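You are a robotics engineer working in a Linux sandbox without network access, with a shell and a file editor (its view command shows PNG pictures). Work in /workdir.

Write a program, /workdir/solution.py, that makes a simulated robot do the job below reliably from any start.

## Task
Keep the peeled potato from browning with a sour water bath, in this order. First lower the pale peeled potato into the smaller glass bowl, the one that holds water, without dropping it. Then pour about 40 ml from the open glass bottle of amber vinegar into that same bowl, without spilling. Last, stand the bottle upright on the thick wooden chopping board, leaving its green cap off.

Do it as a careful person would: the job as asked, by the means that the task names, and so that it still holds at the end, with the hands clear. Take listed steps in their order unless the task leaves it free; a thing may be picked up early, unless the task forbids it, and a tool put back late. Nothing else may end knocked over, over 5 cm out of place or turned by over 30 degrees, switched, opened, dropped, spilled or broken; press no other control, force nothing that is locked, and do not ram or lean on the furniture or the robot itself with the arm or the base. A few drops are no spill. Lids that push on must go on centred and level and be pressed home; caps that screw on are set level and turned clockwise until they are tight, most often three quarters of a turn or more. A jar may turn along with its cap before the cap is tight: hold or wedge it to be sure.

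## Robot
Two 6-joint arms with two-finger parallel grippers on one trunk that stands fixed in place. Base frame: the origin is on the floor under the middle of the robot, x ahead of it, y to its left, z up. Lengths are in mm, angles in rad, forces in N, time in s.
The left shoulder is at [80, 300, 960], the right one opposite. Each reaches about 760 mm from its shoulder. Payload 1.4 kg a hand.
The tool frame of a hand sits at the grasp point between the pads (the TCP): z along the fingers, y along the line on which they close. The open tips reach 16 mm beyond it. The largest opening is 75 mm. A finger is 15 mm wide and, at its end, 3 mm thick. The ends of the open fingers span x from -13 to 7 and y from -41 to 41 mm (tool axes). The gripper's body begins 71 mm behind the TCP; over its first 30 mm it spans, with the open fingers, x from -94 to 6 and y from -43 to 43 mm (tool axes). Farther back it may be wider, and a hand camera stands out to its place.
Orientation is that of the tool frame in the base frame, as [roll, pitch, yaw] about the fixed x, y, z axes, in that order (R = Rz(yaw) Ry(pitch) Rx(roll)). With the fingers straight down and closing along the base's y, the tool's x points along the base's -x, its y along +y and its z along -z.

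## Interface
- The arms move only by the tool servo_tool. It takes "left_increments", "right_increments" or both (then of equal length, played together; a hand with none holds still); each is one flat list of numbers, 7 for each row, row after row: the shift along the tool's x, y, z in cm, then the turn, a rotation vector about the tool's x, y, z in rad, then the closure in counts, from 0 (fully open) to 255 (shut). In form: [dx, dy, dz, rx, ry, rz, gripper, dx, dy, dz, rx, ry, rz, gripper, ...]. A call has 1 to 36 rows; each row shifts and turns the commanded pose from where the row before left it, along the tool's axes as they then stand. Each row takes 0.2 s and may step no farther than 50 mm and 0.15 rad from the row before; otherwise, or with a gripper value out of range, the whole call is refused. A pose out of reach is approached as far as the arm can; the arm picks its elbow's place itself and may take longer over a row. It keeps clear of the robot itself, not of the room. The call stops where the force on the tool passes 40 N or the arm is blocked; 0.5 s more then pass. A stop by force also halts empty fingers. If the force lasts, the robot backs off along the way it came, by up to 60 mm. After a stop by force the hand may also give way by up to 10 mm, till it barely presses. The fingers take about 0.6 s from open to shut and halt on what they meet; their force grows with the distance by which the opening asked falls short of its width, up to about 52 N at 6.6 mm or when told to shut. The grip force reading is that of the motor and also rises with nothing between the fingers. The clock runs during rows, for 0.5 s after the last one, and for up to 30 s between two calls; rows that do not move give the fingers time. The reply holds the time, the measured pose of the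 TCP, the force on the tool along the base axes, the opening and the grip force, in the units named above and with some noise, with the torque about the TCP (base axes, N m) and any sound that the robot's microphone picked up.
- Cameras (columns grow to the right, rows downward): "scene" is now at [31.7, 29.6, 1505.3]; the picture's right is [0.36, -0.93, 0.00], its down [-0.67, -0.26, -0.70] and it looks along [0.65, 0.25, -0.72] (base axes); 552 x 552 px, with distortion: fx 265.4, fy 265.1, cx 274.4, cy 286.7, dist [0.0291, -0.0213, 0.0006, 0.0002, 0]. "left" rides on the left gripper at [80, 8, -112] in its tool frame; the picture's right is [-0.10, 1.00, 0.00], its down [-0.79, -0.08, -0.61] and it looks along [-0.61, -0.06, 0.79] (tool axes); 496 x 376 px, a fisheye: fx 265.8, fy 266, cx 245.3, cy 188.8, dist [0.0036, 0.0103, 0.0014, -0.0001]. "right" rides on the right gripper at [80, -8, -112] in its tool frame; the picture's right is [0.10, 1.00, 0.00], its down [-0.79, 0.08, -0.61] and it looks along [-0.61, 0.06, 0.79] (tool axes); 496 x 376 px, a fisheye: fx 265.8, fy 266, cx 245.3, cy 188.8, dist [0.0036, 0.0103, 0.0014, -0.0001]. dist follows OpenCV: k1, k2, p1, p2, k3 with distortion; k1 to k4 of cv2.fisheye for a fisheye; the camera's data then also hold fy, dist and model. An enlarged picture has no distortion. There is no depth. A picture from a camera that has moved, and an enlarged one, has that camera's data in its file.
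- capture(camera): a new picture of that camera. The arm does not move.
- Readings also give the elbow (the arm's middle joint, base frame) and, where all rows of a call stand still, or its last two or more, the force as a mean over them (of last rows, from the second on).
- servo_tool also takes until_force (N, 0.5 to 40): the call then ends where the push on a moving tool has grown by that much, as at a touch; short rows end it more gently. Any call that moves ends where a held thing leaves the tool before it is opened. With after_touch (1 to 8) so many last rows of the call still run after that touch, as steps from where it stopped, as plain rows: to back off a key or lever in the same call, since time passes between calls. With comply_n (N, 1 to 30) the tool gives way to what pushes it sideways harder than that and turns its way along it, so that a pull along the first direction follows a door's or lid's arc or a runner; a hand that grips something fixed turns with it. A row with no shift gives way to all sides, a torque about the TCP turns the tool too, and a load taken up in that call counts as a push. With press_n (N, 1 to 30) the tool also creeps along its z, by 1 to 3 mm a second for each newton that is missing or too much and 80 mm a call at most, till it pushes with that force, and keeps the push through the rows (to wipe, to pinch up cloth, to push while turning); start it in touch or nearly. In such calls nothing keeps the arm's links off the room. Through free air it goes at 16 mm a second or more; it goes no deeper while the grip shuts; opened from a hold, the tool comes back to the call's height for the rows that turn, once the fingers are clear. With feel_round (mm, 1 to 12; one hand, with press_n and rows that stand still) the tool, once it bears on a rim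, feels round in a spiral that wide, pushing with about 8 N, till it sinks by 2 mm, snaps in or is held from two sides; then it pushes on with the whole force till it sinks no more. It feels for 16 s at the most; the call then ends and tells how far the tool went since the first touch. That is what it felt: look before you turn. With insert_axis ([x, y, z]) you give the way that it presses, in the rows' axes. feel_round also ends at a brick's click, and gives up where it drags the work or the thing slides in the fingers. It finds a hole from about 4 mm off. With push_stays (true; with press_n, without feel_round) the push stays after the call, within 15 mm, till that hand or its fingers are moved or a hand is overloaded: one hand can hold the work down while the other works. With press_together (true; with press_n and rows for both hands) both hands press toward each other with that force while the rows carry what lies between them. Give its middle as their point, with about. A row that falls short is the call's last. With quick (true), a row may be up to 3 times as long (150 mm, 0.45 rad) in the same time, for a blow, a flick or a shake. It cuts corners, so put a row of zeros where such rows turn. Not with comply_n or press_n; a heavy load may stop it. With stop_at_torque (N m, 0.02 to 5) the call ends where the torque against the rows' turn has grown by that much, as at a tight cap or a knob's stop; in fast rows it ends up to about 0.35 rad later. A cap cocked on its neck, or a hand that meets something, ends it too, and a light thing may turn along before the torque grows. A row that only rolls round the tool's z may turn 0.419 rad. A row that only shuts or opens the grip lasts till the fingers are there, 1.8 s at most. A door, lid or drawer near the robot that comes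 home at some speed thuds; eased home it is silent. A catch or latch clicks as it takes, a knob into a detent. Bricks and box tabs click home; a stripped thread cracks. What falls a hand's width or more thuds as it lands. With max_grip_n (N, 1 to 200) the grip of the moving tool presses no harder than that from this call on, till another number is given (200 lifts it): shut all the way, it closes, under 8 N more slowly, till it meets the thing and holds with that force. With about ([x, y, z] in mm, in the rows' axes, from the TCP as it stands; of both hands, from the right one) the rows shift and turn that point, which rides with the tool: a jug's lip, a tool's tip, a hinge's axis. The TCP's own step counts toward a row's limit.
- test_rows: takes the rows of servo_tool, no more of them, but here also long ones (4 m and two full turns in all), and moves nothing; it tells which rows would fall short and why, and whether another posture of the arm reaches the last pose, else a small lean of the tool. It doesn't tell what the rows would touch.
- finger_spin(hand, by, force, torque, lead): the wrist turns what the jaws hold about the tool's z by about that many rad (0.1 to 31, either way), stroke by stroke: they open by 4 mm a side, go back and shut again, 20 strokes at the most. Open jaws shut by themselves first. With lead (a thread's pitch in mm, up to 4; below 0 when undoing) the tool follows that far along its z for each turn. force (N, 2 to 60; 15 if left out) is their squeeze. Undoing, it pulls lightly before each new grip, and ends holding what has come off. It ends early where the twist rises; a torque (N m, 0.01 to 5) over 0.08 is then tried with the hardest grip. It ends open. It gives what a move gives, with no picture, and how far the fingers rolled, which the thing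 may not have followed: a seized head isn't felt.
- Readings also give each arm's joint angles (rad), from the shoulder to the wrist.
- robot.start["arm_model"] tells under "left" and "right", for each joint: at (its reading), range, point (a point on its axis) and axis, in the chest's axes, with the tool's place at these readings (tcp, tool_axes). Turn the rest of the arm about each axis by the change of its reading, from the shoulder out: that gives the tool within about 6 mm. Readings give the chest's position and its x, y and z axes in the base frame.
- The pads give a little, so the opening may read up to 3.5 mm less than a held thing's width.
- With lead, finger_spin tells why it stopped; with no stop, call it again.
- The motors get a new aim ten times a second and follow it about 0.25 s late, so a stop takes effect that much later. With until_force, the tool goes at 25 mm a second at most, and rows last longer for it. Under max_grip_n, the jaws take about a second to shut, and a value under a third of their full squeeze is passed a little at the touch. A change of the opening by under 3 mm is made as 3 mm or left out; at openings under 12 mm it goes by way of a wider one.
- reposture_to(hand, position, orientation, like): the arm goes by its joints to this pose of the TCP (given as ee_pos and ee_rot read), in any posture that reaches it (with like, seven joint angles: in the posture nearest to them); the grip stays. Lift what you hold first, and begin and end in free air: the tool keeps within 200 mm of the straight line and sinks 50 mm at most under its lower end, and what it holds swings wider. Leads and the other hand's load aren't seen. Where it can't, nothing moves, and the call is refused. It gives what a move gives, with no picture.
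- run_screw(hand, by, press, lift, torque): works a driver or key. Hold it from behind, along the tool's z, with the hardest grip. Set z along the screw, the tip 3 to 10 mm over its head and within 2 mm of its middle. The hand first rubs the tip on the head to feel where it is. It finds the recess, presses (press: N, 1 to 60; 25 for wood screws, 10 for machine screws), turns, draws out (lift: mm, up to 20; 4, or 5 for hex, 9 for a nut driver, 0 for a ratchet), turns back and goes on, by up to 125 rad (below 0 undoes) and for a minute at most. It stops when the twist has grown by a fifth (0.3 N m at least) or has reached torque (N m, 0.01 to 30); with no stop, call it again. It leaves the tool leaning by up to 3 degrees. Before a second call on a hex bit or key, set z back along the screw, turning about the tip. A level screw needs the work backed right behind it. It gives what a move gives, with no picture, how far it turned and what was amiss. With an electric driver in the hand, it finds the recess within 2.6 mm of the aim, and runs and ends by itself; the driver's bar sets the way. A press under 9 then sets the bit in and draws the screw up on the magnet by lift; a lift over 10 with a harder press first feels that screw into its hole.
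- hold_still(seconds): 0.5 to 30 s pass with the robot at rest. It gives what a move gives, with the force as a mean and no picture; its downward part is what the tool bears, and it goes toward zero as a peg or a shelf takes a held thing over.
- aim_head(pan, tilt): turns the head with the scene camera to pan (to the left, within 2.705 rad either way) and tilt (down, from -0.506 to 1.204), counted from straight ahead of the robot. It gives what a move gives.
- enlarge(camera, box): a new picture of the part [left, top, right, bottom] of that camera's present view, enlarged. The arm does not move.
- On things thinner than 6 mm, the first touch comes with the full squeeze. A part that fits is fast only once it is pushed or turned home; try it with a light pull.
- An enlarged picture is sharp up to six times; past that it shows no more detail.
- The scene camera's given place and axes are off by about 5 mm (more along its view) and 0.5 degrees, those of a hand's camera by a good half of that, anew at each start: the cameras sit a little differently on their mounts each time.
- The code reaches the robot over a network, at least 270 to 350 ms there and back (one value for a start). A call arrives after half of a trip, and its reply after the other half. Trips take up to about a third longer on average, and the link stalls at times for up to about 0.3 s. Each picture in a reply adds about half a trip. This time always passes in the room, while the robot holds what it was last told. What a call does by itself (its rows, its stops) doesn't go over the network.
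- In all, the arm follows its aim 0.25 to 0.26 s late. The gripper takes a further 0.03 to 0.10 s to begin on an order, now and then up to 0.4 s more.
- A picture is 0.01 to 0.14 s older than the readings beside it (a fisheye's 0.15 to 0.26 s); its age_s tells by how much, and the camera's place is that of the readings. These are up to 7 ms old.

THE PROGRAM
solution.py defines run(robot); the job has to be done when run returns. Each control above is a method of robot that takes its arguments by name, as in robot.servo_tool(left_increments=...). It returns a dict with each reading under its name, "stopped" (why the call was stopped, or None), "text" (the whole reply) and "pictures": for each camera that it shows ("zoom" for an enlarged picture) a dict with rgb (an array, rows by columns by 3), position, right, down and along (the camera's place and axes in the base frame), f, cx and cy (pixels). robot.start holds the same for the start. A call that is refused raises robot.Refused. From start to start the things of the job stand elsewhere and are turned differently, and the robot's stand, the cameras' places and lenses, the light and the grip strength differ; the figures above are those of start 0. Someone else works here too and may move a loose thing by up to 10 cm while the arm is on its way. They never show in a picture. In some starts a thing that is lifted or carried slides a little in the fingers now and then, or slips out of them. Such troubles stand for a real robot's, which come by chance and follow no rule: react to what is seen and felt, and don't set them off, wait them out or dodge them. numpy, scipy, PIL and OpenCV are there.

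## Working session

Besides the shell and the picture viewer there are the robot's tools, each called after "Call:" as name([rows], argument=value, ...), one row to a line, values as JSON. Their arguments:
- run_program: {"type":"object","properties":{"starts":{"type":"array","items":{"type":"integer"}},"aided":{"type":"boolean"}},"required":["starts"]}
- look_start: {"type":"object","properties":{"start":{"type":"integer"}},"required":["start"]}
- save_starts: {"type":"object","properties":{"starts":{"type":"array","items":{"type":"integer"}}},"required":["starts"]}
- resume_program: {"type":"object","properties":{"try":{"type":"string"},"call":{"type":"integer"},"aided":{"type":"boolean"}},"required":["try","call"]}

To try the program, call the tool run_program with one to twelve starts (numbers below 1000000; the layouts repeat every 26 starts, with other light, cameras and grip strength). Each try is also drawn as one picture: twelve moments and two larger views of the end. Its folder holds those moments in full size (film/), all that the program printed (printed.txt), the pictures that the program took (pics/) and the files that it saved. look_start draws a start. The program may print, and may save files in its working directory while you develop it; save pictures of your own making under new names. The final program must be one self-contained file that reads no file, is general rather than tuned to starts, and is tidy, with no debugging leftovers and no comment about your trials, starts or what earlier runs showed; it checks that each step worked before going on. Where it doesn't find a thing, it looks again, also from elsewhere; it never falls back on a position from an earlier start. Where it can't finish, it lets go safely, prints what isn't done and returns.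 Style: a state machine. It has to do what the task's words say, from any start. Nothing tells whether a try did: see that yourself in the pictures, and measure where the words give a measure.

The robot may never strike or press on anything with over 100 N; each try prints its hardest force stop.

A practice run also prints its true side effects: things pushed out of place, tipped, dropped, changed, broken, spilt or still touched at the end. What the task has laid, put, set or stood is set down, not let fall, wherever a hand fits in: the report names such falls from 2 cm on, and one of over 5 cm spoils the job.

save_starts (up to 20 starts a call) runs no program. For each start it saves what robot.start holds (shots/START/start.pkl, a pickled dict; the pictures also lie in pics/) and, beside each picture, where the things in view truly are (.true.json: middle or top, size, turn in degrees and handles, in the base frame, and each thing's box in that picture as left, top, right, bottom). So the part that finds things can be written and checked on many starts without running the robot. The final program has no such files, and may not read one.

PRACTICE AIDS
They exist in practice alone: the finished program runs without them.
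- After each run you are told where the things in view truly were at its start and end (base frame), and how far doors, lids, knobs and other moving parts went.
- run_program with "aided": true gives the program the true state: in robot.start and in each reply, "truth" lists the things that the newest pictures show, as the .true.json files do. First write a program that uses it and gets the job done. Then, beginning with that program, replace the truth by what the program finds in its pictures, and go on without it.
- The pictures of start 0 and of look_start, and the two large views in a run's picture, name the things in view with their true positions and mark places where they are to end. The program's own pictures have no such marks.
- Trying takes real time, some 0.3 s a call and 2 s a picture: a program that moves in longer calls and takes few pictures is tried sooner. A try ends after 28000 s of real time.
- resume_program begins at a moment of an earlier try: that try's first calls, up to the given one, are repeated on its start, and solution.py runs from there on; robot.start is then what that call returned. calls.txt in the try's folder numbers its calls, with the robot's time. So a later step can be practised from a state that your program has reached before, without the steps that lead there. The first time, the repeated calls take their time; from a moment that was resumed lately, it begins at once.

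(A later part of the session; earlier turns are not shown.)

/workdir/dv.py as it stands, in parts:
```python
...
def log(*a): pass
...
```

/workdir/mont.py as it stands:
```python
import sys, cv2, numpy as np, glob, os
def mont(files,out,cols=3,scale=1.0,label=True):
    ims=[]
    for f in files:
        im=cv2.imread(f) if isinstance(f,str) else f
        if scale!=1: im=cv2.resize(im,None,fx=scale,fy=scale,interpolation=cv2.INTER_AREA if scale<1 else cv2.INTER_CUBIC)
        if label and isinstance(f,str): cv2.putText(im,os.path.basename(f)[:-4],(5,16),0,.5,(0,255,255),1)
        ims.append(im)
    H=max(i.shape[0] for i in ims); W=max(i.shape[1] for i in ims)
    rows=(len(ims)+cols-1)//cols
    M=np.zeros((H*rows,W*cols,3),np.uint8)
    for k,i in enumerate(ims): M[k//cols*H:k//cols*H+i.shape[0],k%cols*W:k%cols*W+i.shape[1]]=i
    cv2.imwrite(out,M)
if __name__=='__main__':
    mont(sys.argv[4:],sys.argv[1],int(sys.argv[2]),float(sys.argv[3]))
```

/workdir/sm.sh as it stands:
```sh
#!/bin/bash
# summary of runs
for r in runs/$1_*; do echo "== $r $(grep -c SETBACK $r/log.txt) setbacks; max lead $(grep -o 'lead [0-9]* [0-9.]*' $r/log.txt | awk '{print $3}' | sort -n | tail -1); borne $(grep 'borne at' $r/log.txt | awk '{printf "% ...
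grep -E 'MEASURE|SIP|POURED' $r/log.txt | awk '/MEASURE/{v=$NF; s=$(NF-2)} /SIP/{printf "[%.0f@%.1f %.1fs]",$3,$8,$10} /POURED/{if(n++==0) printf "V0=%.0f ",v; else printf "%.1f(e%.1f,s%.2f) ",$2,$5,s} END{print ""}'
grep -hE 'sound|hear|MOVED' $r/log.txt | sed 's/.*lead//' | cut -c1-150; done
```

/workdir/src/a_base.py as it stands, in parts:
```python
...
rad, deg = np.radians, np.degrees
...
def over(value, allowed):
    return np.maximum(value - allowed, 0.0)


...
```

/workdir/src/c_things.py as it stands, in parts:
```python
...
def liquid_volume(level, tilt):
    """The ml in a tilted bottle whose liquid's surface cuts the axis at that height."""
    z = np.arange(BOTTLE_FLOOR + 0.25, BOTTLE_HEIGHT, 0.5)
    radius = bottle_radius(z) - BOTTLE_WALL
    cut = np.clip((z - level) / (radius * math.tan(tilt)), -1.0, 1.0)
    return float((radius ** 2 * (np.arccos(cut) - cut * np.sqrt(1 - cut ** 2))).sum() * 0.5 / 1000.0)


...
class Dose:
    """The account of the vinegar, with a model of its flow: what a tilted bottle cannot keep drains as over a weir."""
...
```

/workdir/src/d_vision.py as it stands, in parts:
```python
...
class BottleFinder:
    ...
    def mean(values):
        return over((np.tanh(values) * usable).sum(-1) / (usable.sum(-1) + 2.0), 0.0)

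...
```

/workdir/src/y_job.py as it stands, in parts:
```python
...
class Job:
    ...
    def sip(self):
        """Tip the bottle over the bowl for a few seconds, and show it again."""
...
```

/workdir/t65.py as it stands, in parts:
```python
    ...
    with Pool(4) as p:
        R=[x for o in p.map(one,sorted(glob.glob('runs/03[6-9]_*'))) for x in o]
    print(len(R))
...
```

Call:
run_program(starts=[731205,48213,902771,260019,517342,88004,395561,664428,129876,840653,5527,473390])

```text
start 731205: the program ran to its end; ended at 284 s after 132 calls; force stops 0; side effects: none; picture: runs/041_start731205/film.png
truly, at the start (base frame, mm): peeled potato middle [434.0, 141.0, 983.0], turned -84.0 degrees; glass water bowl middle [590.0, 218.0, 1003.0], turned 90.0 degrees; vinegar bottle middle [652.0, -89.0, 1038.0], turned -59.0 degrees; chopping board middle [590.0, 228.0, 940.0], turned 90.0 degrees; woven placemat middle [609.0, -203.0, 921.0], its own corners [[849.0, -397.0, 921.0], [849.0, -7.0, 921.0], [369.0, -9.0, 921.0], [371.0, -395.0, 921.0]], 100% lying open; lid middle [649.0, -180.0, 929.0], turned 90.0 degrees; potato middle [575.0, 607.0, 997.0], turned 33.0 degrees; potato middle [602.0, 555.0, 1008.0], turned -175.0 degrees; potato middle [577.0, 670.0, 976.0], turned 84.0 degrees; saucepan lid middle [492.0, -652.0, 1035.0], turned -70.0 degrees; saucepan middle [520.0, -730.0, 969.0], turned -70.0 degrees; woven placemat middle [609.0, 664.0, 921.0], its own corners [[849.0, 469.0, 921.0], [849.0, 859.0, 921.0], [369.0, 859.0, 921.0], [369.0, 469.0, 921.0]], 100% lying open; large glass bowl middle [642.0, 634.0, 979.0], turned 90.0 degrees
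truly, at the end (base frame, mm): glass water bowl middle [590.0, 218.0, 1003.0], turned 90.0 degrees; vinegar bottle middle [457.0, 361.0, 1076.0], turned 6.0 degrees; chopping board middle [590.0, 228.0, 940.0], turned 90.0 degrees; saucepan lid middle [492.0, -652.0, 1035.0], turned -70.0 degrees; saucepan middle [520.0, -730.0, 969.0], turned -70.0 degrees; potato middle [575.0, 607.0, 997.0], turned 33.0 degrees; potato middle [602.0, 555.0, 1008.0], turned -175.0 degrees; potato middle [577.0, 670.0, 976.0], turned 84.0 degrees; woven placemat middle [609.0, 664.0, 921.0], its own corners [[849.0, 469.0, 921.0], [849.0, 859.0, 921.0], [369.0, 859.0, 921.0], [369.0, 469.0, 921.0]], 100% lying open; large glass bowl middle [642.0, 634.0, 979.0], turned 90.0 degrees; potato middle [675.0, 566.0, 992.0], turned 46.0 degrees; potato middle [653.0, 656.0, 1003.0], turned -178.0 degrees; potato middle [622.0, 723.0, 1022.0], turned -175.0 degrees; potato middle [648.0, 706.0, 976.0], turned -172.0 degrees
Done (41 ml poured).

start 48213: the program ran to its end; ended at 300 s after 138 calls; force stops 0; side effects: none; picture: runs/041_start48213/film.png
truly, at the start (base frame, mm): peeled potato middle [544.0, 43.0, 983.0], turned -4.0 degrees; glass water bowl middle [590.0, 218.0, 1003.0], turned 90.0 degrees; vinegar bottle middle [728.0, -56.0, 1038.0], turned 121.0 degrees; chopping board middle [590.0, 228.0, 940.0], turned 90.0 degrees; woven placemat middle [610.0, -202.0, 921.0], its own corners [[849.0, -398.0, 921.0], [849.0, -8.0, 921.0], [369.0, -9.0, 921.0], [373.0, -392.0, 921.0]], 100% lying open; lid middle [649.0, -180.0, 929.0], turned 90.0 degrees; potato middle [575.0, 607.0, 997.0], turned 33.0 degrees; potato middle [602.0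, 555.0, 1008.0], turned -175.0 degrees; potato middle [577.0, 670.0, 976.0], turned 84.0 degrees; saucepan lid middle [492.0, -652.0, 1035.0], turned -70.0 degrees; saucepan middle [520.0, -730.0, 969.0], turned -70.0 degrees; woven placemat middle [609.0, 664.0, 921.0], its own corners [[849.0, 469.0, 921.0], [849.0, 859.0, 921.0], [369.0, 859.0, 921.0], [369.0, 469.0, 921.0]], 100% lying open; large glass bowl middle [642.0, 634.0, 979.0], turned 90.0 degrees; potato middle [675.0, 566.0, 992.0], turned 46.0 degrees
truly, at the end (base frame, mm): glass water bowl middle [590.0, 218.0, 1003.0], turned 90.0 degrees; vinegar bottle middle [458.0, 362.0, 1076.0], turned 173.0 degrees; chopping board middle [590.0, 228.0, 940.0], turned 90.0 degrees; saucepan lid middle [492.0, -652.0, 1035.0], turned -70.0 degrees; saucepan middle [520.0, -730.0, 969.0], turned -70.0 degrees; potato middle [575.0, 607.0, 997.0], turned 33.0 degrees; potato middle [602.0, 555.0, 1008.0], turned -175.0 degrees; potato middle [577.0, 670.0, 976.0], turned 84.0 degrees; woven placemat middle [609.0, 664.0, 921.0], its own corners [[849.0, 469.0, 921.0], [849.0, 859.0, 921.0], [369.0, 859.0, 921.0], [369.0, 469.0, 921.0]], 100% lying open; large glass bowl middle [642.0, 634.0, 979.0], turned 90.0 degrees; potato middle [675.0, 566.0, 992.0], turned 46.0 degrees; potato middle [653.0, 656.0, 1003.0], turned -178.0 degrees; potato middle [622.0, 723.0, 1022.0], turned -175.0 degrees; potato middle [648.0, 706.0, 976.0], turned -172.0 degrees
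Done (40 ml poured).

start 902771: the program ran to its end; ended at 262 s after 123 calls; force stops 0; side effects: none; picture: runs/041_start902771/film.png
truly, at the start (base frame, mm): peeled potato middle [535.0, 100.0, 983.0], turned 18.0 degrees; glass water bowl middle [540.0, 268.0, 1003.0], turned 90.0 degrees; vinegar bottle middle [418.0, -44.0, 1038.0], turned 162.0 degrees; chopping board middle [540.0, 278.0, 940.0], turned 90.0 degrees; saucepan lid middle [442.0, -602.0, 1035.0], turned -70.0 degrees; saucepan middle [470.0, -680.0, 969.0], turned -70.0 degrees; potato middle [552.0, 605.0, 1008.0], turned -175.0 degrees; potato middle [525.0, 657.0, 997.0], turned 33.0 degrees
truly, at the end (base frame, mm): glass water bowl middle [540.0, 268.0, 1003.0], turned 90.0 degrees; vinegar bottle middle [399.0, 409.0, 1076.0], turned -152.0 degrees; chopping board middle [540.0, 278.0, 940.0], turned 90.0 degrees; saucepan lid middle [442.0, -602.0, 1035.0], turned -70.0 degrees; saucepan middle [470.0, -680.0, 969.0], turned -70.0 degrees; potato middle [552.0, 605.0, 1008.0], turned -175.0 degrees; potato middle [525.0, 657.0, 997.0], turned 33.0 degrees; potato middle [527.0, 720.0, 976.0], turned 84.0 degrees; potato middle [625.0, 616.0, 992.0], turned 46.0 degrees; large glass bowl middle [592.0, 684.0, 979.0], turned 90.0 degrees; woven placemat middle [559.0, 714.0, 921.0], its own corners [[799.0, 519.0, 921.0], [799.0, 909.0, 921.0], [319.0, 909.0, 921.0], [319.0, 519.0, 921.0]], 100% lying open; potato middle [603.0, 706.0, 1003.0], turned -178.0 degrees; potato middle [572.0, 773.0, 1022.0], turned -175.0 degrees; potato middle [598.0, 756.0, 976.0], turned -172.0 degrees; potato middle [639.0, 689.0, 954.0], turned 95.0 degrees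; woven placemat middle [559.0, -153.0, 921.0], its own corners [[799.0, -347.0, 921.0], [799.0, 42.0, 921.0], [319.0, 42.0, 921.0], [319.0, -347.0, 921.0]], 100% lying open
Done (45 ml poured).

start 260019: the program ran to its end; ended at 263 s after 118 calls; force stops 0; side effects: none; picture: runs/041_start260019/film.png
truly, at the start (base frame, mm): peeled potato middle [618.0, 74.0, 983.0], turned -172.0 degrees; glass water bowl middle [590.0, 218.0, 1003.0], turned 90.0 degrees; vinegar bottle middle [610.0, -109.0, 1038.0], turned 17.0 degrees; chopping board middle [590.0, 228.0, 940.0], turned 90.0 degrees; woven placemat middle [609.0, -202.0, 921.0], its own corners [[849.0, -398.0, 921.0], [849.0, -8.0, 921.0], [369.0, -8.0, 921.0], [372.0, -395.0, 921.0]], 100% lying open; lid middle [649.0, -180.0, 929.0], turned 90.0 degrees; potato middle [575.0, 607.0, 997.0], turned 33.0 degrees; potato middle [602.0, 555.0, 1008.0], turned -175.0 degrees; potato middle [577.0, 670.0, 976.0], turned 84.0 degrees; saucepan lid middle [492.0, -652.0, 1035.0], turned -70.0 degrees; saucepan middle [520.0, -730.0, 969.0], turned -70.0 degrees; woven placemat middle [609.0, 664.0, 921.0], its own corners [[849.0, 469.0, 921.0], [849.0, 859.0, 921.0], [369.0, 859.0, 921.0], [369.0, 469.0, 921.0]], 100% lying open; large glass bowl middle [642.0, 634.0, 979.0], turned 90.0 degrees
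truly, at the end (base frame, mm): glass water bowl middle [590.0, 218.0, 1003.0], turned 90.0 degrees; vinegar bottle middle [465.0, 362.0, 1076.0], turned 48.0 degrees; chopping board middle [590.0, 228.0, 940.0], turned 90.0 degrees; saucepan lid middle [492.0, -652.0, 1035.0], turned -70.0 degrees; saucepan middle [520.0, -730.0, 969.0], turned -70.0 degrees; potato middle [575.0, 607.0, 997.0], turned 33.0 degrees; potato middle [602.0, 555.0, 1008.0], turned -175.0 degrees; potato middle [577.0, 670.0, 976.0], turned 84.0 degrees; woven placemat middle [609.0, 664.0, 921.0], its own corners [[849.0, 469.0, 921.0], [849.0, 859.0, 921.0], [369.0, 859.0, 921.0], [369.0, 469.0, 921.0]], 100% lying open; large glass bowl middle [642.0, 634.0, 979.0], turned 90.0 degrees; potato middle [675.0, 566.0, 992.0], turned 46.0 degrees; potato middle [653.0, 656.0, 1003.0], turned -178.0 degrees; potato middle [622.0, 723.0, 1022.0], turned -175.0 degrees
Done (38 ml poured).

start 517342: the program ran to its end; ended at 306 s after 133 calls; force stops 0; side effects: none; picture: runs/041_start517342/film.png
truly, at the start (base frame, mm): peeled potato middle [431.0, 114.0, 983.0], turned -115.0 degrees; glass water bowl middle [590.0, 218.0, 1003.0], turned 90.0 degrees; vinegar bottle middle [549.0, -139.0, 1038.0], turned 65.0 degrees; chopping board middle [590.0, 228.0, 940.0], turned 90.0 degrees; woven placemat middle [610.0, -202.0, 921.0], its own corners [[849.0, -398.0, 921.0], [849.0, -7.0, 921.0], [369.0, -9.0, 921.0], [373.0, -393.0, 921.0]], 100% lying open; lid middle [649.0, -180.0, 929.0], turned 90.0 degrees; potato middle [575.0, 607.0, 997.0], turned 33.0 degrees; potato middle [602.0, 555.0, 1008.0], turned -175.0 degrees; potato middle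 [577.0, 670.0, 976.0], turned 84.0 degrees; saucepan lid middle [492.0, -652.0, 1035.0], turned -70.0 degrees; saucepan middle [520.0, -730.0, 969.0], turned -70.0 degrees; woven placemat middle [609.0, 664.0, 921.0], its own corners [[849.0, 469.0, 921.0], [849.0, 859.0, 921.0], [369.0, 859.0, 921.0], [369.0, 469.0, 921.0]], 100% lying open; large glass bowl middle [642.0, 634.0, 979.0], turned 90.0 degrees
truly, at the end (base frame, mm): glass water bowl middle [590.0, 218.0, 1003.0], turned 90.0 degrees; vinegar bottle middle [454.0, 362.0, 1076.0], turned 105.0 degrees; chopping board middle [590.0, 228.0, 940.0], turned 90.0 degrees; saucepan lid middle [492.0, -652.0, 1035.0], turned -70.0 degrees; saucepan middle [520.0, -730.0, 969.0], turned -70.0 degrees; potato middle [575.0, 607.0, 997.0], turned 33.0 degrees; potato middle [602.0, 555.0, 1008.0], turned -175.0 degrees; potato middle [577.0, 670.0, 976.0], turned 84.0 degrees; woven placemat middle [609.0, 664.0, 921.0], its own corners [[849.0, 469.0, 921.0], [849.0, 859.0, 921.0], [369.0, 859.0, 921.0], [369.0, 469.0, 921.0]], 100% lying open; large glass bowl middle [642.0, 634.0, 979.0], turned 90.0 degrees; potato middle [675.0, 566.0, 992.0], turned 46.0 degrees; potato middle [653.0, 656.0, 1003.0], turned -178.0 degrees; potato middle [622.0, 723.0, 1022.0], turned -175.0 degrees
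Done (40 ml poured).

start 88004: the program ran to its end; ended at 277 s after 123 calls; force stops 0; side effects: none; picture: runs/041_start88004/film.png
truly, at the start (base frame, mm): peeled potato middle [431.0, 114.0, 983.0], turned -115.0 degrees; glass water bowl middle [590.0, 218.0, 1003.0], turned 90.0 degrees; vinegar bottle middle [549.0, -139.0, 1038.0], turned 65.0 degrees; chopping board middle [590.0, 228.0, 940.0], turned 90.0 degrees; woven placemat middle [610.0, -202.0, 921.0], its own corners [[849.0, -398.0, 921.0], [849.0, -7.0, 921.0], [369.0, -9.0, 921.0], [373.0, -393.0, 921.0]], 100% lying open; lid middle [650.0, -180.0, 929.0], turned 90.0 degrees; potato middle [575.0, 607.0, 997.0], turned 33.0 degrees; potato middle [602.0, 555.0, 1008.0], turned -175.0 degrees; potato middle [577.0, 670.0, 976.0], turned 84.0 degrees; saucepan lid middle [492.0, -652.0, 1035.0], turned -70.0 degrees; saucepan middle [520.0, -730.0, 969.0], turned -70.0 degrees; woven placemat middle [609.0, 664.0, 921.0], its own corners [[849.0, 469.0, 921.0], [849.0, 859.0, 921.0], [369.0, 859.0, 921.0], [369.0, 469.0, 921.0]], 100% lying open; large glass bowl middle [642.0, 634.0, 979.0], turned 90.0 degrees
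truly, at the end (base frame, mm): glass water bowl middle [590.0, 218.0, 1003.0], turned 90.0 degrees; vinegar bottle middle [439.0, 360.0, 1076.0], turned 105.0 degrees; chopping board middle [591.0, 228.0, 940.0], turned 90.0 degrees; saucepan lid middle [492.0, -652.0, 1035.0], turned -70.0 degrees; saucepan middle [520.0, -730.0, 969.0], turned -70.0 degrees; potato middle [575.0, 607.0, 997.0], turned 33.0 degrees; potato middle [602.0, 555.0, 1008.0], turned -175.0 degrees; potato middle [577.0, 670.0, 976.0], turned 84.0 degrees; woven placemat middle [609.0, 664.0, 921.0], its own corners [[849.0, 469.0, 921.0], [849.0, 859.0, 921.0], [369.0, 859.0, 921.0], [369.0, 469.0, 921.0]], 100% lying open; large glass bowl middle [642.0, 634.0, 979.0], turned 90.0 degrees; potato middle [675.0, 566.0, 992.0], turned 46.0 degrees; potato middle [653.0, 656.0, 1003.0], turned -178.0 degrees; potato middle [622.0, 723.0, 1022.0], turned -175.0 degrees; potato middle [648.0, 706.0, 976.0], turned -172.0 degrees
Done (40 ml poured).

start 395561: the program ran to its end; ended at 257 s after 116 calls; force stops 0; side effects: none; picture: runs/041_start395561/film.png
truly, at the start (base frame, mm): peeled potato middle [461.0, 85.0, 983.0], turned 169.0 degrees; glass water bowl middle [540.0, 268.0, 1003.0], turned 90.0 degrees; vinegar bottle middle [584.0, -7.0, 1038.0], turned 82.0 degrees; chopping board middle [540.0, 278.0, 940.0], turned 90.0 degrees; saucepan lid middle [442.0, -602.0, 1035.0], turned -70.0 degrees; saucepan middle [470.0, -680.0, 969.0], turned -70.0 degrees; potato middle [552.0, 605.0, 1008.0], turned -175.0 degrees; potato middle [525.0, 657.0, 997.0], turned 33.0 degrees
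truly, at the end (base frame, mm): glass water bowl middle [540.0, 268.0, 1003.0], turned 90.0 degrees; vinegar bottle middle [390.0, 413.0, 1076.0], turned 108.0 degrees; chopping board middle [540.0, 278.0, 940.0], turned 90.0 degrees; saucepan lid middle [442.0, -602.0, 1035.0], turned -70.0 degrees; saucepan middle [470.0, -680.0, 969.0], turned -70.0 degrees; potato middle [552.0, 605.0, 1008.0], turned -175.0 degrees; potato middle [525.0, 657.0, 997.0], turned 33.0 degrees; potato middle [527.0, 720.0, 976.0], turned 84.0 degrees; potato middle [625.0, 616.0, 992.0], turned 46.0 degrees; large glass bowl middle [592.0, 684.0, 979.0], turned 90.0 degrees; woven placemat middle [559.0, 714.0, 921.0], its own corners [[799.0, 519.0, 921.0], [799.0, 909.0, 921.0], [319.0, 909.0, 921.0], [319.0, 519.0, 921.0]], 100% lying open; potato middle [603.0, 706.0, 1003.0], turned -178.0 degrees; potato middle [572.0, 773.0, 1022.0], turned -175.0 degrees; potato middle [598.0, 756.0, 976.0], turned -172.0 degrees; potato middle [639.0, 689.0, 954.0], turned 95.0 degrees
Done (43 ml poured).

start 664428: the program ran to its end; ended at 229 s after 107 calls; force stops 0; side effects: none; picture: runs/041_start664428/film.png
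truly, at the start (base frame, mm): peeled potato middle [428.0, 116.0, 983.0], turned -163.0 degrees; glass water bowl middle [590.0, 268.0, 1003.0], turned 90.0 degrees; vinegar bottle middle [480.0, -65.0, 1038.0], turned 10.0 degrees; chopping board middle [590.0, 278.0, 940.0], turned 90.0 degrees; woven placemat middle [609.0, -152.0, 921.0], its own corners [[848.0, -348.0, 921.0], [849.0, 42.0, 921.0], [369.0, 42.0, 921.0], [373.0, -337.0, 921.0]], 100% lying open; saucepan lid middle [492.0, -602.0, 1035.0], turned -70.0 degrees; saucepan middle [520.0, -680.0, 969.0], turned -70.0 degrees; lid middle [649.0, -130.0, 929.0], turned 90.0 degrees; potato middle [602.0, 605.0, 1008.0], turned -175.0 degrees; potato middle [575.0, 657.0, 997.0], turned 33.0 degrees; potato middle [577.0, 720.0, 976.0], turned 84.0 degrees
truly, at the end (base frame, mm): glass water bowl middle [590.0, 268.0, 1003.0], turned 90.0 degrees; vinegar bottle middle [456.0, 410.0, 1076.0], turned 63.0 degrees; chopping board middle [590.0, 278.0, 940.0], turned 90.0 degrees; saucepan lid middle [492.0, -602.0, 1035.0], turned -70.0 degrees; saucepan middle [520.0, -680.0, 969.0], turned -70.0 degrees; potato middle [602.0, 605.0, 1008.0], turned -175.0 degrees; potato middle [575.0, 657.0, 997.0], turned 33.0 degrees; potato middle [577.0, 720.0, 976.0], turned 84.0 degrees; large glass bowl middle [642.0, 684.0, 979.0], turned 90.0 degrees; potato middle [675.0, 616.0, 992.0], turned 46.0 degrees; woven placemat middle [609.0, 714.0, 921.0], its own corners [[849.0, 519.0, 921.0], [849.0, 909.0, 921.0], [369.0, 909.0, 921.0], [369.0, 519.0, 921.0]], 100% lying open
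Done (37 ml poured).

start 129876: the program ran to its end; ended at 261 s after 121 calls; force stops 0; side effects: none; picture: runs/041_start129876/film.png
truly, at the start (base frame, mm): peeled potato middle [557.0, 69.0, 983.0], turned 6.0 degrees; glass water bowl middle [590.0, 218.0, 1003.0], turned 90.0 degrees; vinegar bottle middle [485.0, -93.0, 1038.0], turned 29.0 degrees; chopping board middle [590.0, 228.0, 940.0], turned 90.0 degrees; woven placemat middle [609.0, -202.0, 921.0], its own corners [[849.0, -398.0, 921.0], [849.0, -8.0, 921.0], [369.0, -9.0, 921.0], [372.0, -394.0, 921.0]], 100% lying open; lid middle [649.0, -180.0, 929.0], turned 90.0 degrees; potato middle [575.0, 607.0, 997.0], turned 33.0 degrees; potato middle [602.0, 555.0, 1008.0], turned -175.0 degrees; potato middle [577.0, 670.0, 976.0], turned 84.0 degrees; saucepan lid middle [492.0, -652.0, 1035.0], turned -70.0 degrees; saucepan middle [520.0, -730.0, 969.0], turned -70.0 degrees; woven placemat middle [609.0, 664.0, 921.0], its own corners [[849.0, 469.0, 921.0], [849.0, 859.0, 921.0], [369.0, 859.0, 921.0], [369.0, 469.0, 921.0]], 100% lying open; large glass bowl middle [642.0, 634.0, 979.0], turned 90.0 degrees
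truly, at the end (base frame, mm): glass water bowl middle [590.0, 218.0, 1003.0], turned 90.0 degrees; vinegar bottle middle [452.0, 368.0, 1076.0], turned 66.0 degrees; chopping board middle [590.0, 228.0, 940.0], turned 90.0 degrees; saucepan lid middle [492.0, -652.0, 1035.0], turned -70.0 degrees; saucepan middle [520.0, -730.0, 969.0], turned -70.0 degrees; potato middle [575.0, 607.0, 997.0], turned 33.0 degrees; potato middle [602.0, 555.0, 1008.0], turned -175.0 degrees; potato middle [577.0, 670.0, 976.0], turned 84.0 degrees; woven placemat middle [609.0, 664.0, 921.0], its own corners [[849.0, 469.0, 921.0], [849.0, 859.0, 921.0], [369.0, 859.0, 921.0], [369.0, 469.0, 921.0]], 100% lying open; large glass bowl middle [642.0, 634.0, 979.0], turned 90.0 degrees; potato middle [675.0, 566.0, 992.0], turned 46.0 degrees; potato middle [653.0, 656.0, 1003.0], turned -178.0 degrees; potato middle [622.0, 723.0, 1022.0], turned -175.0 degrees; potato middle [648.0, 706.0, 976.0], turned -172.0 degrees
Done (39 ml poured).

start 840653: the program ran to its end; ended at 304 s after 137 calls; force stops 0; side effects: none; picture: runs/041_start840653/film.png
truly, at the start (base frame, mm): peeled potato middle [405.0, 120.0, 983.0], turned -81.0 degrees; glass water bowl middle [590.0, 218.0, 1003.0], turned 90.0 degrees; vinegar bottle middle [585.0, -80.0, 1038.0], turned 85.0 degrees; chopping board middle [590.0, 228.0, 940.0], turned 90.0 degrees; woven placemat middle [609.0, -203.0, 921.0], its own corners [[849.0, -398.0, 921.0], [849.0, -8.0, 921.0], [369.0, -8.0, 921.0], [372.0, -397.0, 921.0]], 100% lying open; lid middle [650.0, -180.0, 929.0], turned 90.0 degrees; potato middle [575.0, 607.0, 997.0], turned 33.0 degrees; potato middle [602.0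, 555.0, 1008.0], turned -175.0 degrees; potato middle [577.0, 670.0, 976.0], turned 84.0 degrees; saucepan lid middle [492.0, -652.0, 1035.0], turned -70.0 degrees; saucepan middle [520.0, -730.0, 969.0], turned -70.0 degrees; woven placemat middle [609.0, 664.0, 921.0], its own corners [[849.0, 469.0, 921.0], [849.0, 859.0, 921.0], [369.0, 859.0, 921.0], [369.0, 469.0, 921.0]], 100% lying open; large glass bowl middle [642.0, 634.0, 979.0], turned 90.0 degrees
truly, at the end (base frame, mm): glass water bowl middle [590.0, 218.0, 1003.0], turned 90.0 degrees; vinegar bottle middle [446.0, 362.0, 1076.0], turned 109.0 degrees; chopping board middle [590.0, 228.0, 940.0], turned 90.0 degrees; saucepan lid middle [492.0, -652.0, 1035.0], turned -70.0 degrees; saucepan middle [520.0, -730.0, 969.0], turned -70.0 degrees; potato middle [575.0, 607.0, 997.0], turned 33.0 degrees; potato middle [602.0, 555.0, 1008.0], turned -175.0 degrees; potato middle [577.0, 670.0, 976.0], turned 84.0 degrees; woven placemat middle [609.0, 664.0, 921.0], its own corners [[849.0, 469.0, 921.0], [849.0, 859.0, 921.0], [369.0, 859.0, 921.0], [369.0, 469.0, 921.0]], 100% lying open; large glass bowl middle [642.0, 634.0, 979.0], turned 90.0 degrees; potato middle [675.0, 566.0, 992.0], turned 46.0 degrees; potato middle [653.0, 656.0, 1003.0], turned -178.0 degrees; potato middle [622.0, 723.0, 1022.0], turned -175.0 degrees; potato middle [648.0, 706.0, 976.0], turned -172.0 degrees
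Done (37 ml poured).

start 5527: the program ran to its end; ended at 314 s after 143 calls; force stops 0; side effects: none; picture: runs/041_start5527/film.png
truly, at the start (base frame, mm): peeled potato middle [527.0, 43.0, 983.0], turned -159.0 degrees; glass water bowl middle [590.0, 218.0, 1003.0], turned 90.0 degrees; vinegar bottle middle [715.0, -46.0, 1038.0], turned -75.0 degrees; chopping board middle [590.0, 228.0, 940.0], turned 90.0 degrees; woven placemat middle [610.0, -203.0, 921.0], its own corners [[849.0, -397.0, 921.0], [849.0, -7.0, 921.0], [369.0, -9.0, 921.0], [376.0, -398.0, 921.0]], 100% lying open; lid middle [650.0, -180.0, 929.0], turned 90.0 degrees; potato middle [575.0, 607.0, 997.0], turned 33.0 degrees; potato middle [602.0, 555.0, 1008.0], turned -175.0 degrees; potato middle [577.0, 670.0, 976.0], turned 84.0 degrees; saucepan lid middle [492.0, -652.0, 1035.0], turned -70.0 degrees; saucepan middle [520.0, -730.0, 969.0], turned -70.0 degrees; woven placemat middle [609.0, 664.0, 921.0], its own corners [[849.0, 469.0, 921.0], [849.0, 859.0, 921.0], [369.0, 859.0, 921.0], [369.0, 469.0, 921.0]], 100% lying open; large glass bowl middle [642.0, 634.0, 979.0], turned 90.0 degrees
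truly, at the end (base frame, mm): glass water bowl middle [590.0, 218.0, 1003.0], turned 90.0 degrees; vinegar bottle middle [451.0, 365.0, 1076.0], turned -21.0 degrees; chopping board middle [591.0, 228.0, 940.0], turned 90.0 degrees; saucepan lid middle [492.0, -652.0, 1035.0], turned -70.0 degrees; saucepan middle [520.0, -730.0, 969.0], turned -70.0 degrees; potato middle [575.0, 607.0, 997.0], turned 33.0 degrees; potato middle [602.0, 555.0, 1008.0], turned -175.0 degrees; potato middle [577.0, 670.0, 976.0], turned 84.0 degrees; woven placemat middle [609.0, 664.0, 921.0], its own corners [[849.0, 469.0, 921.0], [849.0, 859.0, 921.0], [369.0, 859.0, 921.0], [369.0, 469.0, 921.0]], 100% lying open; large glass bowl middle [642.0, 634.0, 979.0], turned 90.0 degrees; potato middle [675.0, 566.0, 992.0], turned 46.0 degrees; potato middle [653.0, 656.0, 1003.0], turned -178.0 degrees; potato middle [622.0, 723.0, 1022.0], turned -175.0 degrees
Done (41 ml poured).

start 473390: the program ran to its end; ended at 270 s after 122 calls; force stops 0; side effects: none; picture: runs/041_start473390/film.png
truly, at the start (base frame, mm): peeled potato middle [603.0, 105.0, 983.0], turned 167.0 degrees; glass water bowl middle [590.0, 268.0, 1003.0], turned 90.0 degrees; vinegar bottle middle [552.0, -100.0, 1038.0], turned 127.0 degrees; chopping board middle [590.0, 278.0, 940.0], turned 90.0 degrees; woven placemat middle [609.0, -152.0, 921.0], its own corners [[847.0, -348.0, 921.0], [849.0, 42.0, 921.0], [369.0, 41.0, 921.0], [373.0, -335.0, 921.0]], 100% lying open; saucepan lid middle [492.0, -602.0, 1035.0], turned -70.0 degrees; saucepan middle [520.0, -680.0, 969.0], turned -70.0 degrees; lid middle [649.0, -130.0, 929.0], turned 90.0 degrees; potato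 middle [602.0, 605.0, 1008.0], turned -175.0 degrees; potato middle [575.0, 657.0, 997.0], turned 33.0 degrees; potato middle [577.0, 720.0, 976.0], turned 84.0 degrees
truly, at the end (base frame, mm): glass water bowl middle [590.0, 268.0, 1003.0], turned 90.0 degrees; vinegar bottle middle [447.0, 408.0, 1076.0], turned -179.0 degrees; chopping board middle [590.0, 278.0, 940.0], turned 90.0 degrees; saucepan lid middle [492.0, -602.0, 1035.0], turned -70.0 degrees; saucepan middle [520.0, -680.0, 969.0], turned -70.0 degrees; potato middle [602.0, 605.0, 1008.0], turned -175.0 degrees; potato middle [575.0, 657.0, 997.0], turned 33.0 degrees; potato middle [577.0, 720.0, 976.0], turned 84.0 degrees; potato middle [675.0, 616.0, 992.0], turned 46.0 degrees; large glass bowl middle [642.0, 684.0, 979.0], turned 90.0 degrees; woven placemat middle [609.0, 714.0, 921.0], its own corners [[849.0, 519.0, 921.0], [849.0, 909.0, 921.0], [369.0, 909.0, 921.0], [369.0, 519.0, 921.0]], 100% lying open; potato middle [653.0, 706.0, 1003.0], turned -178.0 degrees
Done (38 ml poured).
```

```bash
cd /workdir && ./sm.sh 041; grep -h overseen runs/041_*/log.txt | awk '{gsub(/[(,)]/,""); printf "%s %.2f | ", $2, $3} END{print ""}'; grep -h '^sight' runs/041_*/log.txt | awk '{printf "%s/%s ", $(NF-1), $NF} END{print ""}'
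```

```text
== runs/041_start129876 0 setbacks; max lead 0.17; borne -0 -6 ; grips 53.0 64.0 
V0=357 [20@78.1 3.7s]1.2(e2.4,s0.77) [20@79.5 6.2s]1.3(e0.8,s0.76) [20@81.7 2.4s]1.7(e-1.2,s0.77) [20@83.1 6.2s]15.6(e-1.6,s0.82) [15@84.0 3.7s]29.2(e-1.6,s0.84) [6@83.7 8.7s]35.2(e-1.6,s0.85) [5@84.0 4.9s]38.5(e-1.6,s0.85) 
== runs/041_start260019 0 setbacks; max lead 0.17; borne 1 5 ; grips 52.8 63.0 
V0=356 [20@77.8 6.3s]0.6(e2.6,s0.76) [20@79.6 3.7s]0.2(e0.8,s0.77) [20@81.1 5.3s]2.7(e-0.5,s0.79) [20@82.2 9.0s]11.1(e-1.1,s0.80) [17@83.5 5.0s]28.3(e-1.2,s0.89) [7@83.4 7.8s]38.0(e-1.1,s0.84) 
== runs/041_start395561 0 setbacks; max lead 0.16; borne 1 -1 ; grips 51.7 63.6 
V0=359 [20@77.7 6.2s]0.4(e2.5,s0.77) [20@79.4 5.0s]-0.6(e0.7,s0.77) [20@81.3 3.7s]9.9(e0.1,s0.84) [18@82.2 5.0s]32.5(e0.2,s0.89) [6@82.2 2.4s]30.5(e0.1,s0.85) [6@82.3 3.7s]30.8(e-0.2,s0.87) [6@82.4 6.3s]43.0(e0.1,s0.85) 
== runs/041_start473390 0 setbacks; max lead 0.17; borne -1 -3 ; grips 52.2 62.5 
V0=359 [20@77.7 6.6s]-0.3(e2.4,s0.80) [20@79.2 7.8s]0.1(e0.9,s0.78) [20@80.8 6.3s]0.3(e-0.7,s0.79) [20@82.5 5.0s]14.8(e-1.1,s0.85) [15@83.8 2.4s]24.3(e-1.3,s0.85) [9@83.5 5.0s]36.3(e-1.1,s0.90) [4@83.5 3.7s]38.3(e-1.2,s0.86) 
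== runs/041_start48213 0 setbacks; max lead 0.18; borne -1 -0 -4 ; grips 52.5 62.9 62.3 
V0=355 [20@78.0 4.8s]0.2(e2.4,s0.74) [20@80.3 2.4s]0.5(e0.2,s0.76) [20@81.8 4.8s]9.8(e-0.5,s0.84) [18@83.0 3.6s]24.1(e-0.7,s0.84) [10@83.1 3.6s]32.8(e-0.7,s0.85) [6@83.3 2.4s]36.1(e-0.7,s0.85) [4@83.5 2.4s]39.8(e-0.8,s0.90) 
== runs/041_start517342 0 setbacks; max lead 0.18; borne 2 -5 ; grips 53.1 63.7 
V0=358 [20@77.7 6.3s]-0.0(e2.5,s0.75) [20@79.1 7.5s]-0.2(e1.0,s0.75) [20@80.9 5.0s]0.4(e-0.7,s0.76) [20@82.8 3.7s]4.1(e-2.0,s0.75) [20@84.2 5.0s]25.6(e-1.9,s0.84) [9@84.6 2.4s]31.5(e-2.0,s0.85) [6@84.5 3.7s]34.5(e-2.2,s0.85) [6@84.3 8.8s]39.8(e-2.1,s0.83) 
== runs/041_start5527 0 setbacks; max lead 0.18; borne -1 5 -5 ; grips 51.4 62.5 64.8 
V0=356 [20@78.1 3.7s]0.0(e2.2,s0.79) [20@79.8 5.0s]-0.2(e0.5,s0.79) [20@81.3 6.3s]5.2(e-0.5,s0.83) [20@82.9 3.7s]22.8(e-0.6,s0.82) [10@82.8 6.3s]34.8(e-0.5,s0.82) [5@82.7 9.1s]36.5(e-0.6,s0.79) [4@82.9 4.9s]41.3(e-0.5,s0.84) 
== runs/041_start664428 0 setbacks; max lead 0.18; borne 1 0 ; grips 51.0 63.0 
V0=356 [20@78.0 4.8s]-0.1(e2.4,s0.79) [20@79.9 3.6s]-0.4(e0.5,s0.81) [20@81.7 3.6s]3.1(e-0.8,s0.77) [20@83.1 4.8s]21.0(e-1.0,s0.88) [11@83.4 3.6s]26.6(e-1.2,s0.83) [8@83.8 2.4s]36.6(e-1.1,s0.85) 
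== runs/041_start731205 0 setbacks; max lead 0.17; borne -0 -1 -5 ; grips 52.4 61.9 63.5 
V0=360 [20@77.8 4.8s]0.1(e2.3,s0.79) [20@79.7 3.7s]2.9(e0.8,s0.80) [20@81.7 2.4s]3.7(e-1.1,s0.79) [20@83.4 3.6s]31.3(e-0.6,s0.90) [6@82.7 6.1s]35.5(e-0.7,s0.85) [5@83.0 4.9s]40.5(e-0.7,s0.85) 
== runs/041_start840653 0 setbacks; max lead 0.18; borne 1 -4 ; grips 52.5 63.7 
V0=357 [20@77.8 6.3s]0.3(e2.5,s0.74) [20@79.6 5.0s]0.7(e0.7,s0.74) [20@81.5 3.7s]0.1(e-1.2,s0.76) [20@83.2 5.0s]8.3(e-2.1,s0.76) [19@84.2 6.4s]25.9(e-2.2,s0.81) [8@84.3 7.7s]30.6(e-2.3,s0.83) [6@84.7 3.7s]33.2(e-2.4,s0.83) [6@85.1 2.4s]36.0(e-2.5,s0.83) [4@84.5 8.9s]36.8(e-2.5,s0.83) 
== runs/041_start88004 0 setbacks; max lead 0.18; borne 4 -9 ; grips 53.1 63.7 
V0=356 [20@77.7 7.7s]-0.2(e2.5,s0.79) [20@79.2 7.6s]0.0(e1.1,s0.80) [20@80.7 6.5s]1.0(e-0.2,s0.79) [20@82.2 6.3s]4.7(e-1.4,s0.79) [20@83.8 3.7s]26.5(e-1.2,s0.84) [8@83.7 3.7s]33.2(e-1.3,s0.85) [6@83.8 3.7s]40.3(e-1.2,s0.85) 
== runs/041_start902771 0 setbacks; max lead 0.17; borne -1 -2 ; grips 52.4 63.6 
V0=359 [20@77.8 5.0s]0.5(e2.5,s0.79) [20@79.9 2.4s]0.1(e0.3,s0.79) [20@81.3 6.1s]-0.3(e-1.3,s0.80) [20@83.3 3.7s]16.0(e-1.4,s0.82) [14@83.4 6.1s]29.1(e-1.4,s0.84) [7@83.4 7.4s]33.1(e-1.5,s0.82) [6@83.7 6.2s]45.0(e-1.3,s0.81) 
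True 0.85 | True 0.86 | False 0.23 | True 0.92 | True 0.91 | False 0.91 | True 0.90 | True 0.89 | False 0.01 | True 0.87 | True 0.87 | False 0.50 | True 0.90 | True 0.88 | True 0.91 | True 0.85 | True 0.86 | True 0.87 | True 0.91 | True 0.91 | False 0.23 | True 0.91 | True 0.90 | True 0.91 | True 0.86 | True 0.85 | True 0.84 | True 0.87 | True 0.88 | True 0.90 | True 0.91 | True 0.90 | False 0.92 | True 0.82 | True 0.81 | True 0.82 | True 0.86 | True 0.85 | False 0.01 | True 0.90 | True 0.90 | False 0.21 | True 0.80 | True 0.82 | False 0.82 | 
0.516/0.598 0.0/0.543 0.299/0.599 0.0/0.595 0.389/0.736 0.0/0.62 0.167/0.622 0.0/0.535 0.52/0.692 0.0/0.657 0.387/0.745 0.0/0.659 0.46/0.674 0.0/0.638 0.343/0.755 0.0/0.674 0.319/0.69 0.0/0.644 0.19/0.613 0.0/0.554 0.36/0.709 0.0/0.641 0.398/0.68 0.0/0.617 0.354/0.655 0.0/0.593 0.417/0.663 0.0/0.618 0.379/0.626 0.0/0.584 
```

```bash
cd /workdir && for s in 395561 902771 664428 473390; do echo == $s; grep -E '^level|^SIP|MEASURE' runs/041_start$s/log.txt | awk '/^level/{printf "  level %s score %s depth %s band %s\n",$2,$3,$6,$8} /MEASURE/{print "     V", $NF, "tilt", $(NF-5)} /SIP/{print substr($0,1,200)}' | tail -16; done
```

```text
== 395561
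     V 359.521 tilt 39.999
SIP want 20.0 tilt 81.05 reached 81.308 81.31 for 3.7 lip [-11.   14.3  76.8] [81.31, 81.31]
  level 131.734 score 0.836 depth 0.493 band 0.22
     V 348.971 tilt 39.903
SIP want 18.039 tilt 82.0 reached 82.182 82.182 for 5.0 lip [-9.1 12.2 74.6] [82.18, 82.18, 82.18]
  level 125.667 score 0.893 depth 1.271 band 0.162
     V 326.391 tilt 39.623
SIP want 6.0 tilt 82.0 reached 82.236 82.236 for 2.4 lip [-9.4 11.8 75.4] [82.24]
  level 123.745 score 0.85 depth 0.494 band 0.209
     V 328.417 tilt 39.928
SIP want 6.0 tilt 82.1 reached 82.273 82.273 for 3.7 lip [-8.7 13.3 72.9] [82.27, 82.27]
  level 123.635 score 0.866 depth 0.58 band 0.312
     V 328.134 tilt 39.869
SIP want 6.0 tilt 82.4 reached 82.352 82.351 for 6.3 lip [-8.2 12.5 72.9] [82.35, 82.35, 82.35, 82.35]
  level 119.046 score 0.852 depth 0.487 band 0.215
     V 315.862 tilt 39.591
== 902771
     V 359.217 tilt 37.675
SIP want 20.0 tilt 81.45 reached 81.361 81.349 for 6.1 lip [-12.2  12.7  79. ] [81.36, 81.35, 81.35, 81.34]
  level 135.877 score 0.796 depth 0.539 band 0.253
     V 359.597 tilt 37.8
SIP want 20.0 tilt 83.05 reached 83.28 83.28 for 3.7 lip [-10.8  12.   73.1] [83.28, 83.28]
  level 129.359 score 0.821 depth 0.535 band 0.254
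     V 343.354 tilt 37.627
SIP want 14.418 tilt 83.5 reached 83.417 83.417 for 6.1 lip [-8.8 11.3 73.9] [83.42, 83.42, 83.42, 83.42]
  level 124.348 score 0.836 depth 0.541 band 0.228
     V 330.258 tilt 37.691
SIP want 6.561 tilt 83.5 reached 83.422 83.422 for 7.4 lip [-7.6 10.9 74.5] [83.42, 83.42, 83.42, 83.42, 83.42]
  level 122.817 score 0.824 depth 0.528 band 0.225
     V 326.173 tilt 37.708
SIP want 6.0 tilt 83.75 reached 83.808 83.738 for 6.2 lip [-8.9  9.7 73.7] [83.81, 83.7, 83.72, 83.72]
  level 118.453 score 0.814 depth 0.498 band 0.176
     V 314.37 tilt 37.607
== 664428
     V 355.958 tilt 38.898
SIP want 20.0 tilt 79.6 reached 79.858 79.858 for 3.6 lip [-11.6  12.3  83. ] [79.86, 79.86]
  level 137.328 score 0.806 depth 1.169 band 0.298
     V 356.303 tilt 38.988
SIP want 20.0 tilt 81.45 reached 81.711 81.711 for 3.6 lip [-11.5  11.8  77.2] [81.71, 81.71]
  level 133.216 score 0.768 depth 0.544 band 0.245
     V 352.823 tilt 39.047
SIP want 20.0 tilt 82.9 reached 83.099 83.06 for 4.8 lip [-10.5  10.9  74.6] [83.1, 83.07, 83.01]
  level 128.838 score 0.882 depth 1.169 band 0.313
     V 334.849 tilt 38.771
SIP want 11.371 tilt 83.3 reached 83.439 83.439 for 3.6 lip [-11.2  10.1  74.7] [83.44, 83.44]
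  level 124.037 score 0.828 depth 0.542 band 0.244
     V 329.316 tilt 38.805
SIP want 8.051 tilt 83.45 reached 83.784 83.784 for 2.4 lip [-10.2   9.6  71.9] [83.78]
  level 120.299 score 0.848 depth 0.528 band 0.226
     V 319.324 tilt 38.627
== 473390
     V 359.357 tilt 39.686
SIP want 20.0 tilt 80.9 reached 80.863 80.848 for 6.3 lip [-11.5  11.4  81.5] [80.86, 80.84, 80.84, 80.84]
  level 135.879 score 0.786 depth 0.55 band 0.25
     V 359.096 tilt 40.026
SIP want 20.0 tilt 82.5 reached 82.537 82.544 for 5.0 lip [-10.6  10.8  76.6] [82.54, 82.54, 82.56]
  level 130.003 score 0.851 depth 0.546 band 0.253
     V 344.66 tilt 39.674
SIP want 15.133 tilt 83.15 reached 83.772 83.772 for 2.4 lip [-10.1  10.8  74.1] [83.77]
  level 126.28 score 0.848 depth 0.545 band 0.214
     V 335.111 tilt 39.582
SIP want 9.404 tilt 83.4 reached 83.467 83.467 for 5.0 lip [-9.8 10.3 73.2] [83.47, 83.47, 83.47]
  level 124.436 score 0.901 depth 1.344 band 0.251
     V 323.136 tilt 39.299
SIP want 3.698 tilt 83.35 reached 83.451 83.478 for 3.7 lip [-9.3 10.4 74.4] [83.45, 83.5]
  level 121.019 score 0.863 depth 0.517 band 0.201
     V 321.162 tilt 39.861
```

```bash
cd /workdir && cat > t66.py <<'E'
from dv import *
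import re
D=Dose()
runs=[]
for r in sorted(glob.glob('runs/03[6-9]_*')+glob.glob('runs/04[1-9]_*')):
    if not os.path.exists(r+'/log.txt'): continue
    S=[];V=None;sip=None;ch=False;lev=None
    for l in open(r+'/log.txt'):
        if l.startswith('level'):
            p=l.split(); lev=float(p[1]); ch=float(p[5])>0.8 or float(p[7])>0.34
        if l.startswith('SIP'):
            p=l.split(); sip=(float(p[7]),float(p[9]),float(p[2]))
        if l.startswith('MEASURE'):
            p=l.split(); t=float(p[p.index('tilt')+1]); v=liquid_volume(lev-2.7*ch,rad(t))
            if sip and V: S.append((V,sip[0],sip[1],V-v,sip[2],ch,pch))
            V=v;sip=None;pch=ch
    if S: runs.append((r,np.array(S)))
pickle.dump(runs,open('sips2.pkl','wb'))
print(len(runs),sum(len(s) for _,s in runs), 'slope',np.interp(rad(83),D.TILTS,D.kept)-np.interp(rad(84),D.TILTS,D.kept))
def model(x,S,e):
    rate,t0,slope,pw=x
    ex=over(S[:,0]-np.interp(rad(S[:,1]+e+slope*(S[:,1]-83)),D.TILTS,D.kept),0)
    T=np.maximum(S[:,2]+t0,0.1)
    return ex*(1-(1+rate*(ex/30)**(pw-1)*T)**(-1/(pw-1)))
def res(z):
    return np.concatenate([model(z[:4],S,e)-S[:,3] for (_,S),e in zip(runs,z[4:])])
z0=np.r_[0.0137*30**.5,0,0,1.5,-np.ones(len(runs))]
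f0=least_squares(lambda e:res(np.r_[z0[:4],e]),z0[4:],loss='soft_l1',f_scale=3); print('present',np.std(f0.fun))
f=least_squares(res,z0,loss='soft_l1',f_scale=3); print(np.round(f.x[:4],3).tolist(),np.std(f.fun),f.x[4:])
A=np.vstack([S for _,S in runs]); 
for name,F in (('present',f0),('refit',f)):
    pred=F.fun+A[:,3]
    for lo,hi in ((0,1),(1,4),(4,8),(8,14),(14,40)):
        for tl,th in ((0,3),(3,5.5),(5.5,12)):
            m=(pred>=lo)&(pred<hi)&(A[:,2]>=tl)&(A[:,2]<th)
            if m.sum()>1: print(name,lo,hi,'T',tl,th,m.sum(),'bias %.1f sd %.1f max %.1f'%(-F.fun[m].mean(),F.fun[m].std(),(-F.fun[m]).max()))
print('churn after', -f.fun[A[:,5]>0].mean(), (A[:,5]>0).sum(), 'churn before', -f.fun[A[:,6]>0].mean())
E
python3 t66.py
```

```text
35 244 slope 23.873436954695364
present 2.365768946377018
[0.216, -0.785, 0.01, 2.023] 2.2510837556156895 [-0.8 -0.6 -1.6 -1.7 -1.1 -0.2 -1.3 -0.7 -1.  -1.9 -1.7 -1.  -0.3 -1.1 -0.7  0.1 -1.  -1.1 -0.7 -1.4 -0.2 -1.7 -2.9 -1.6 -1.1  0.1 -1.2 -0.7 -2.2 -0.5 -1.1 -0.7 -2.3 -1.3 -1.4]
present 0 1 T 0 3 9 bias 0.3 sd 0.7 max 1.6
present 0 1 T 3 5.5 49 bias -0.3 sd 2.0 max 2.8
present 0 1 T 5.5 12 39 bias 0.2 sd 1.3 max 2.8
present 1 4 T 0 3 6 bias -3.1 sd 3.5 max 0.9
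present 1 4 T 3 5.5 13 bias -0.7 sd 1.8 max 2.3
present 1 4 T 5.5 12 10 bias -2.3 sd 2.9 max -0.5
present 4 8 T 0 3 15 bias -1.3 sd 2.5 max 3.9
present 4 8 T 3 5.5 18 bias 0.0 sd 2.8 max 6.0
present 4 8 T 5.5 12 17 bias -0.1 sd 2.4 max 4.5
present 8 14 T 0 3 11 bias -0.8 sd 3.1 max 5.0
present 8 14 T 3 5.5 11 bias -0.9 sd 2.3 max 1.6
present 8 14 T 5.5 12 13 bias 0.2 sd 1.5 max 2.5
present 14 40 T 0 3 2 bias 2.9 sd 3.2 max 6.0
present 14 40 T 3 5.5 23 bias 1.3 sd 1.6 max 4.4
present 14 40 T 5.5 12 8 bias 1.9 sd 2.5 max 6.7
refit 0 1 T 0 3 10 bias 0.4 sd 0.7 max 1.6
refit 0 1 T 3 5.5 49 bias -0.3 sd 2.0 max 2.8
refit 0 1 T 5.5 12 41 bias 0.2 sd 1.3 max 2.8
refit 1 4 T 0 3 8 bias -2.5 sd 2.8 max 1.0
refit 1 4 T 3 5.5 16 bias 0.1 sd 1.8 max 3.5
refit 1 4 T 5.5 12 10 bias -2.3 sd 3.3 max 0.9
refit 4 8 T 0 3 17 bias -0.0 sd 3.1 max 6.8
refit 4 8 T 3 5.5 15 bias 0.8 sd 3.3 max 6.8
refit 4 8 T 5.5 12 18 bias 1.0 sd 1.9 max 5.4
refit 8 14 T 0 3 6 bias -0.9 sd 2.4 max 1.9
refit 8 14 T 3 5.5 10 bias -1.0 sd 2.0 max 1.4
refit 8 14 T 5.5 12 9 bias 0.8 sd 1.4 max 2.8
refit 14 40 T 0 3 2 bias 1.1 sd 2.0 max 3.1
refit 14 40 T 3 5.5 24 bias -0.2 sd 1.5 max 2.8
refit 14 40 T 5.5 12 9 bias 0.9 sd 2.1 max 5.9
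churn after -0.055553183357438085 36 churn before 0.27071587321052015
```

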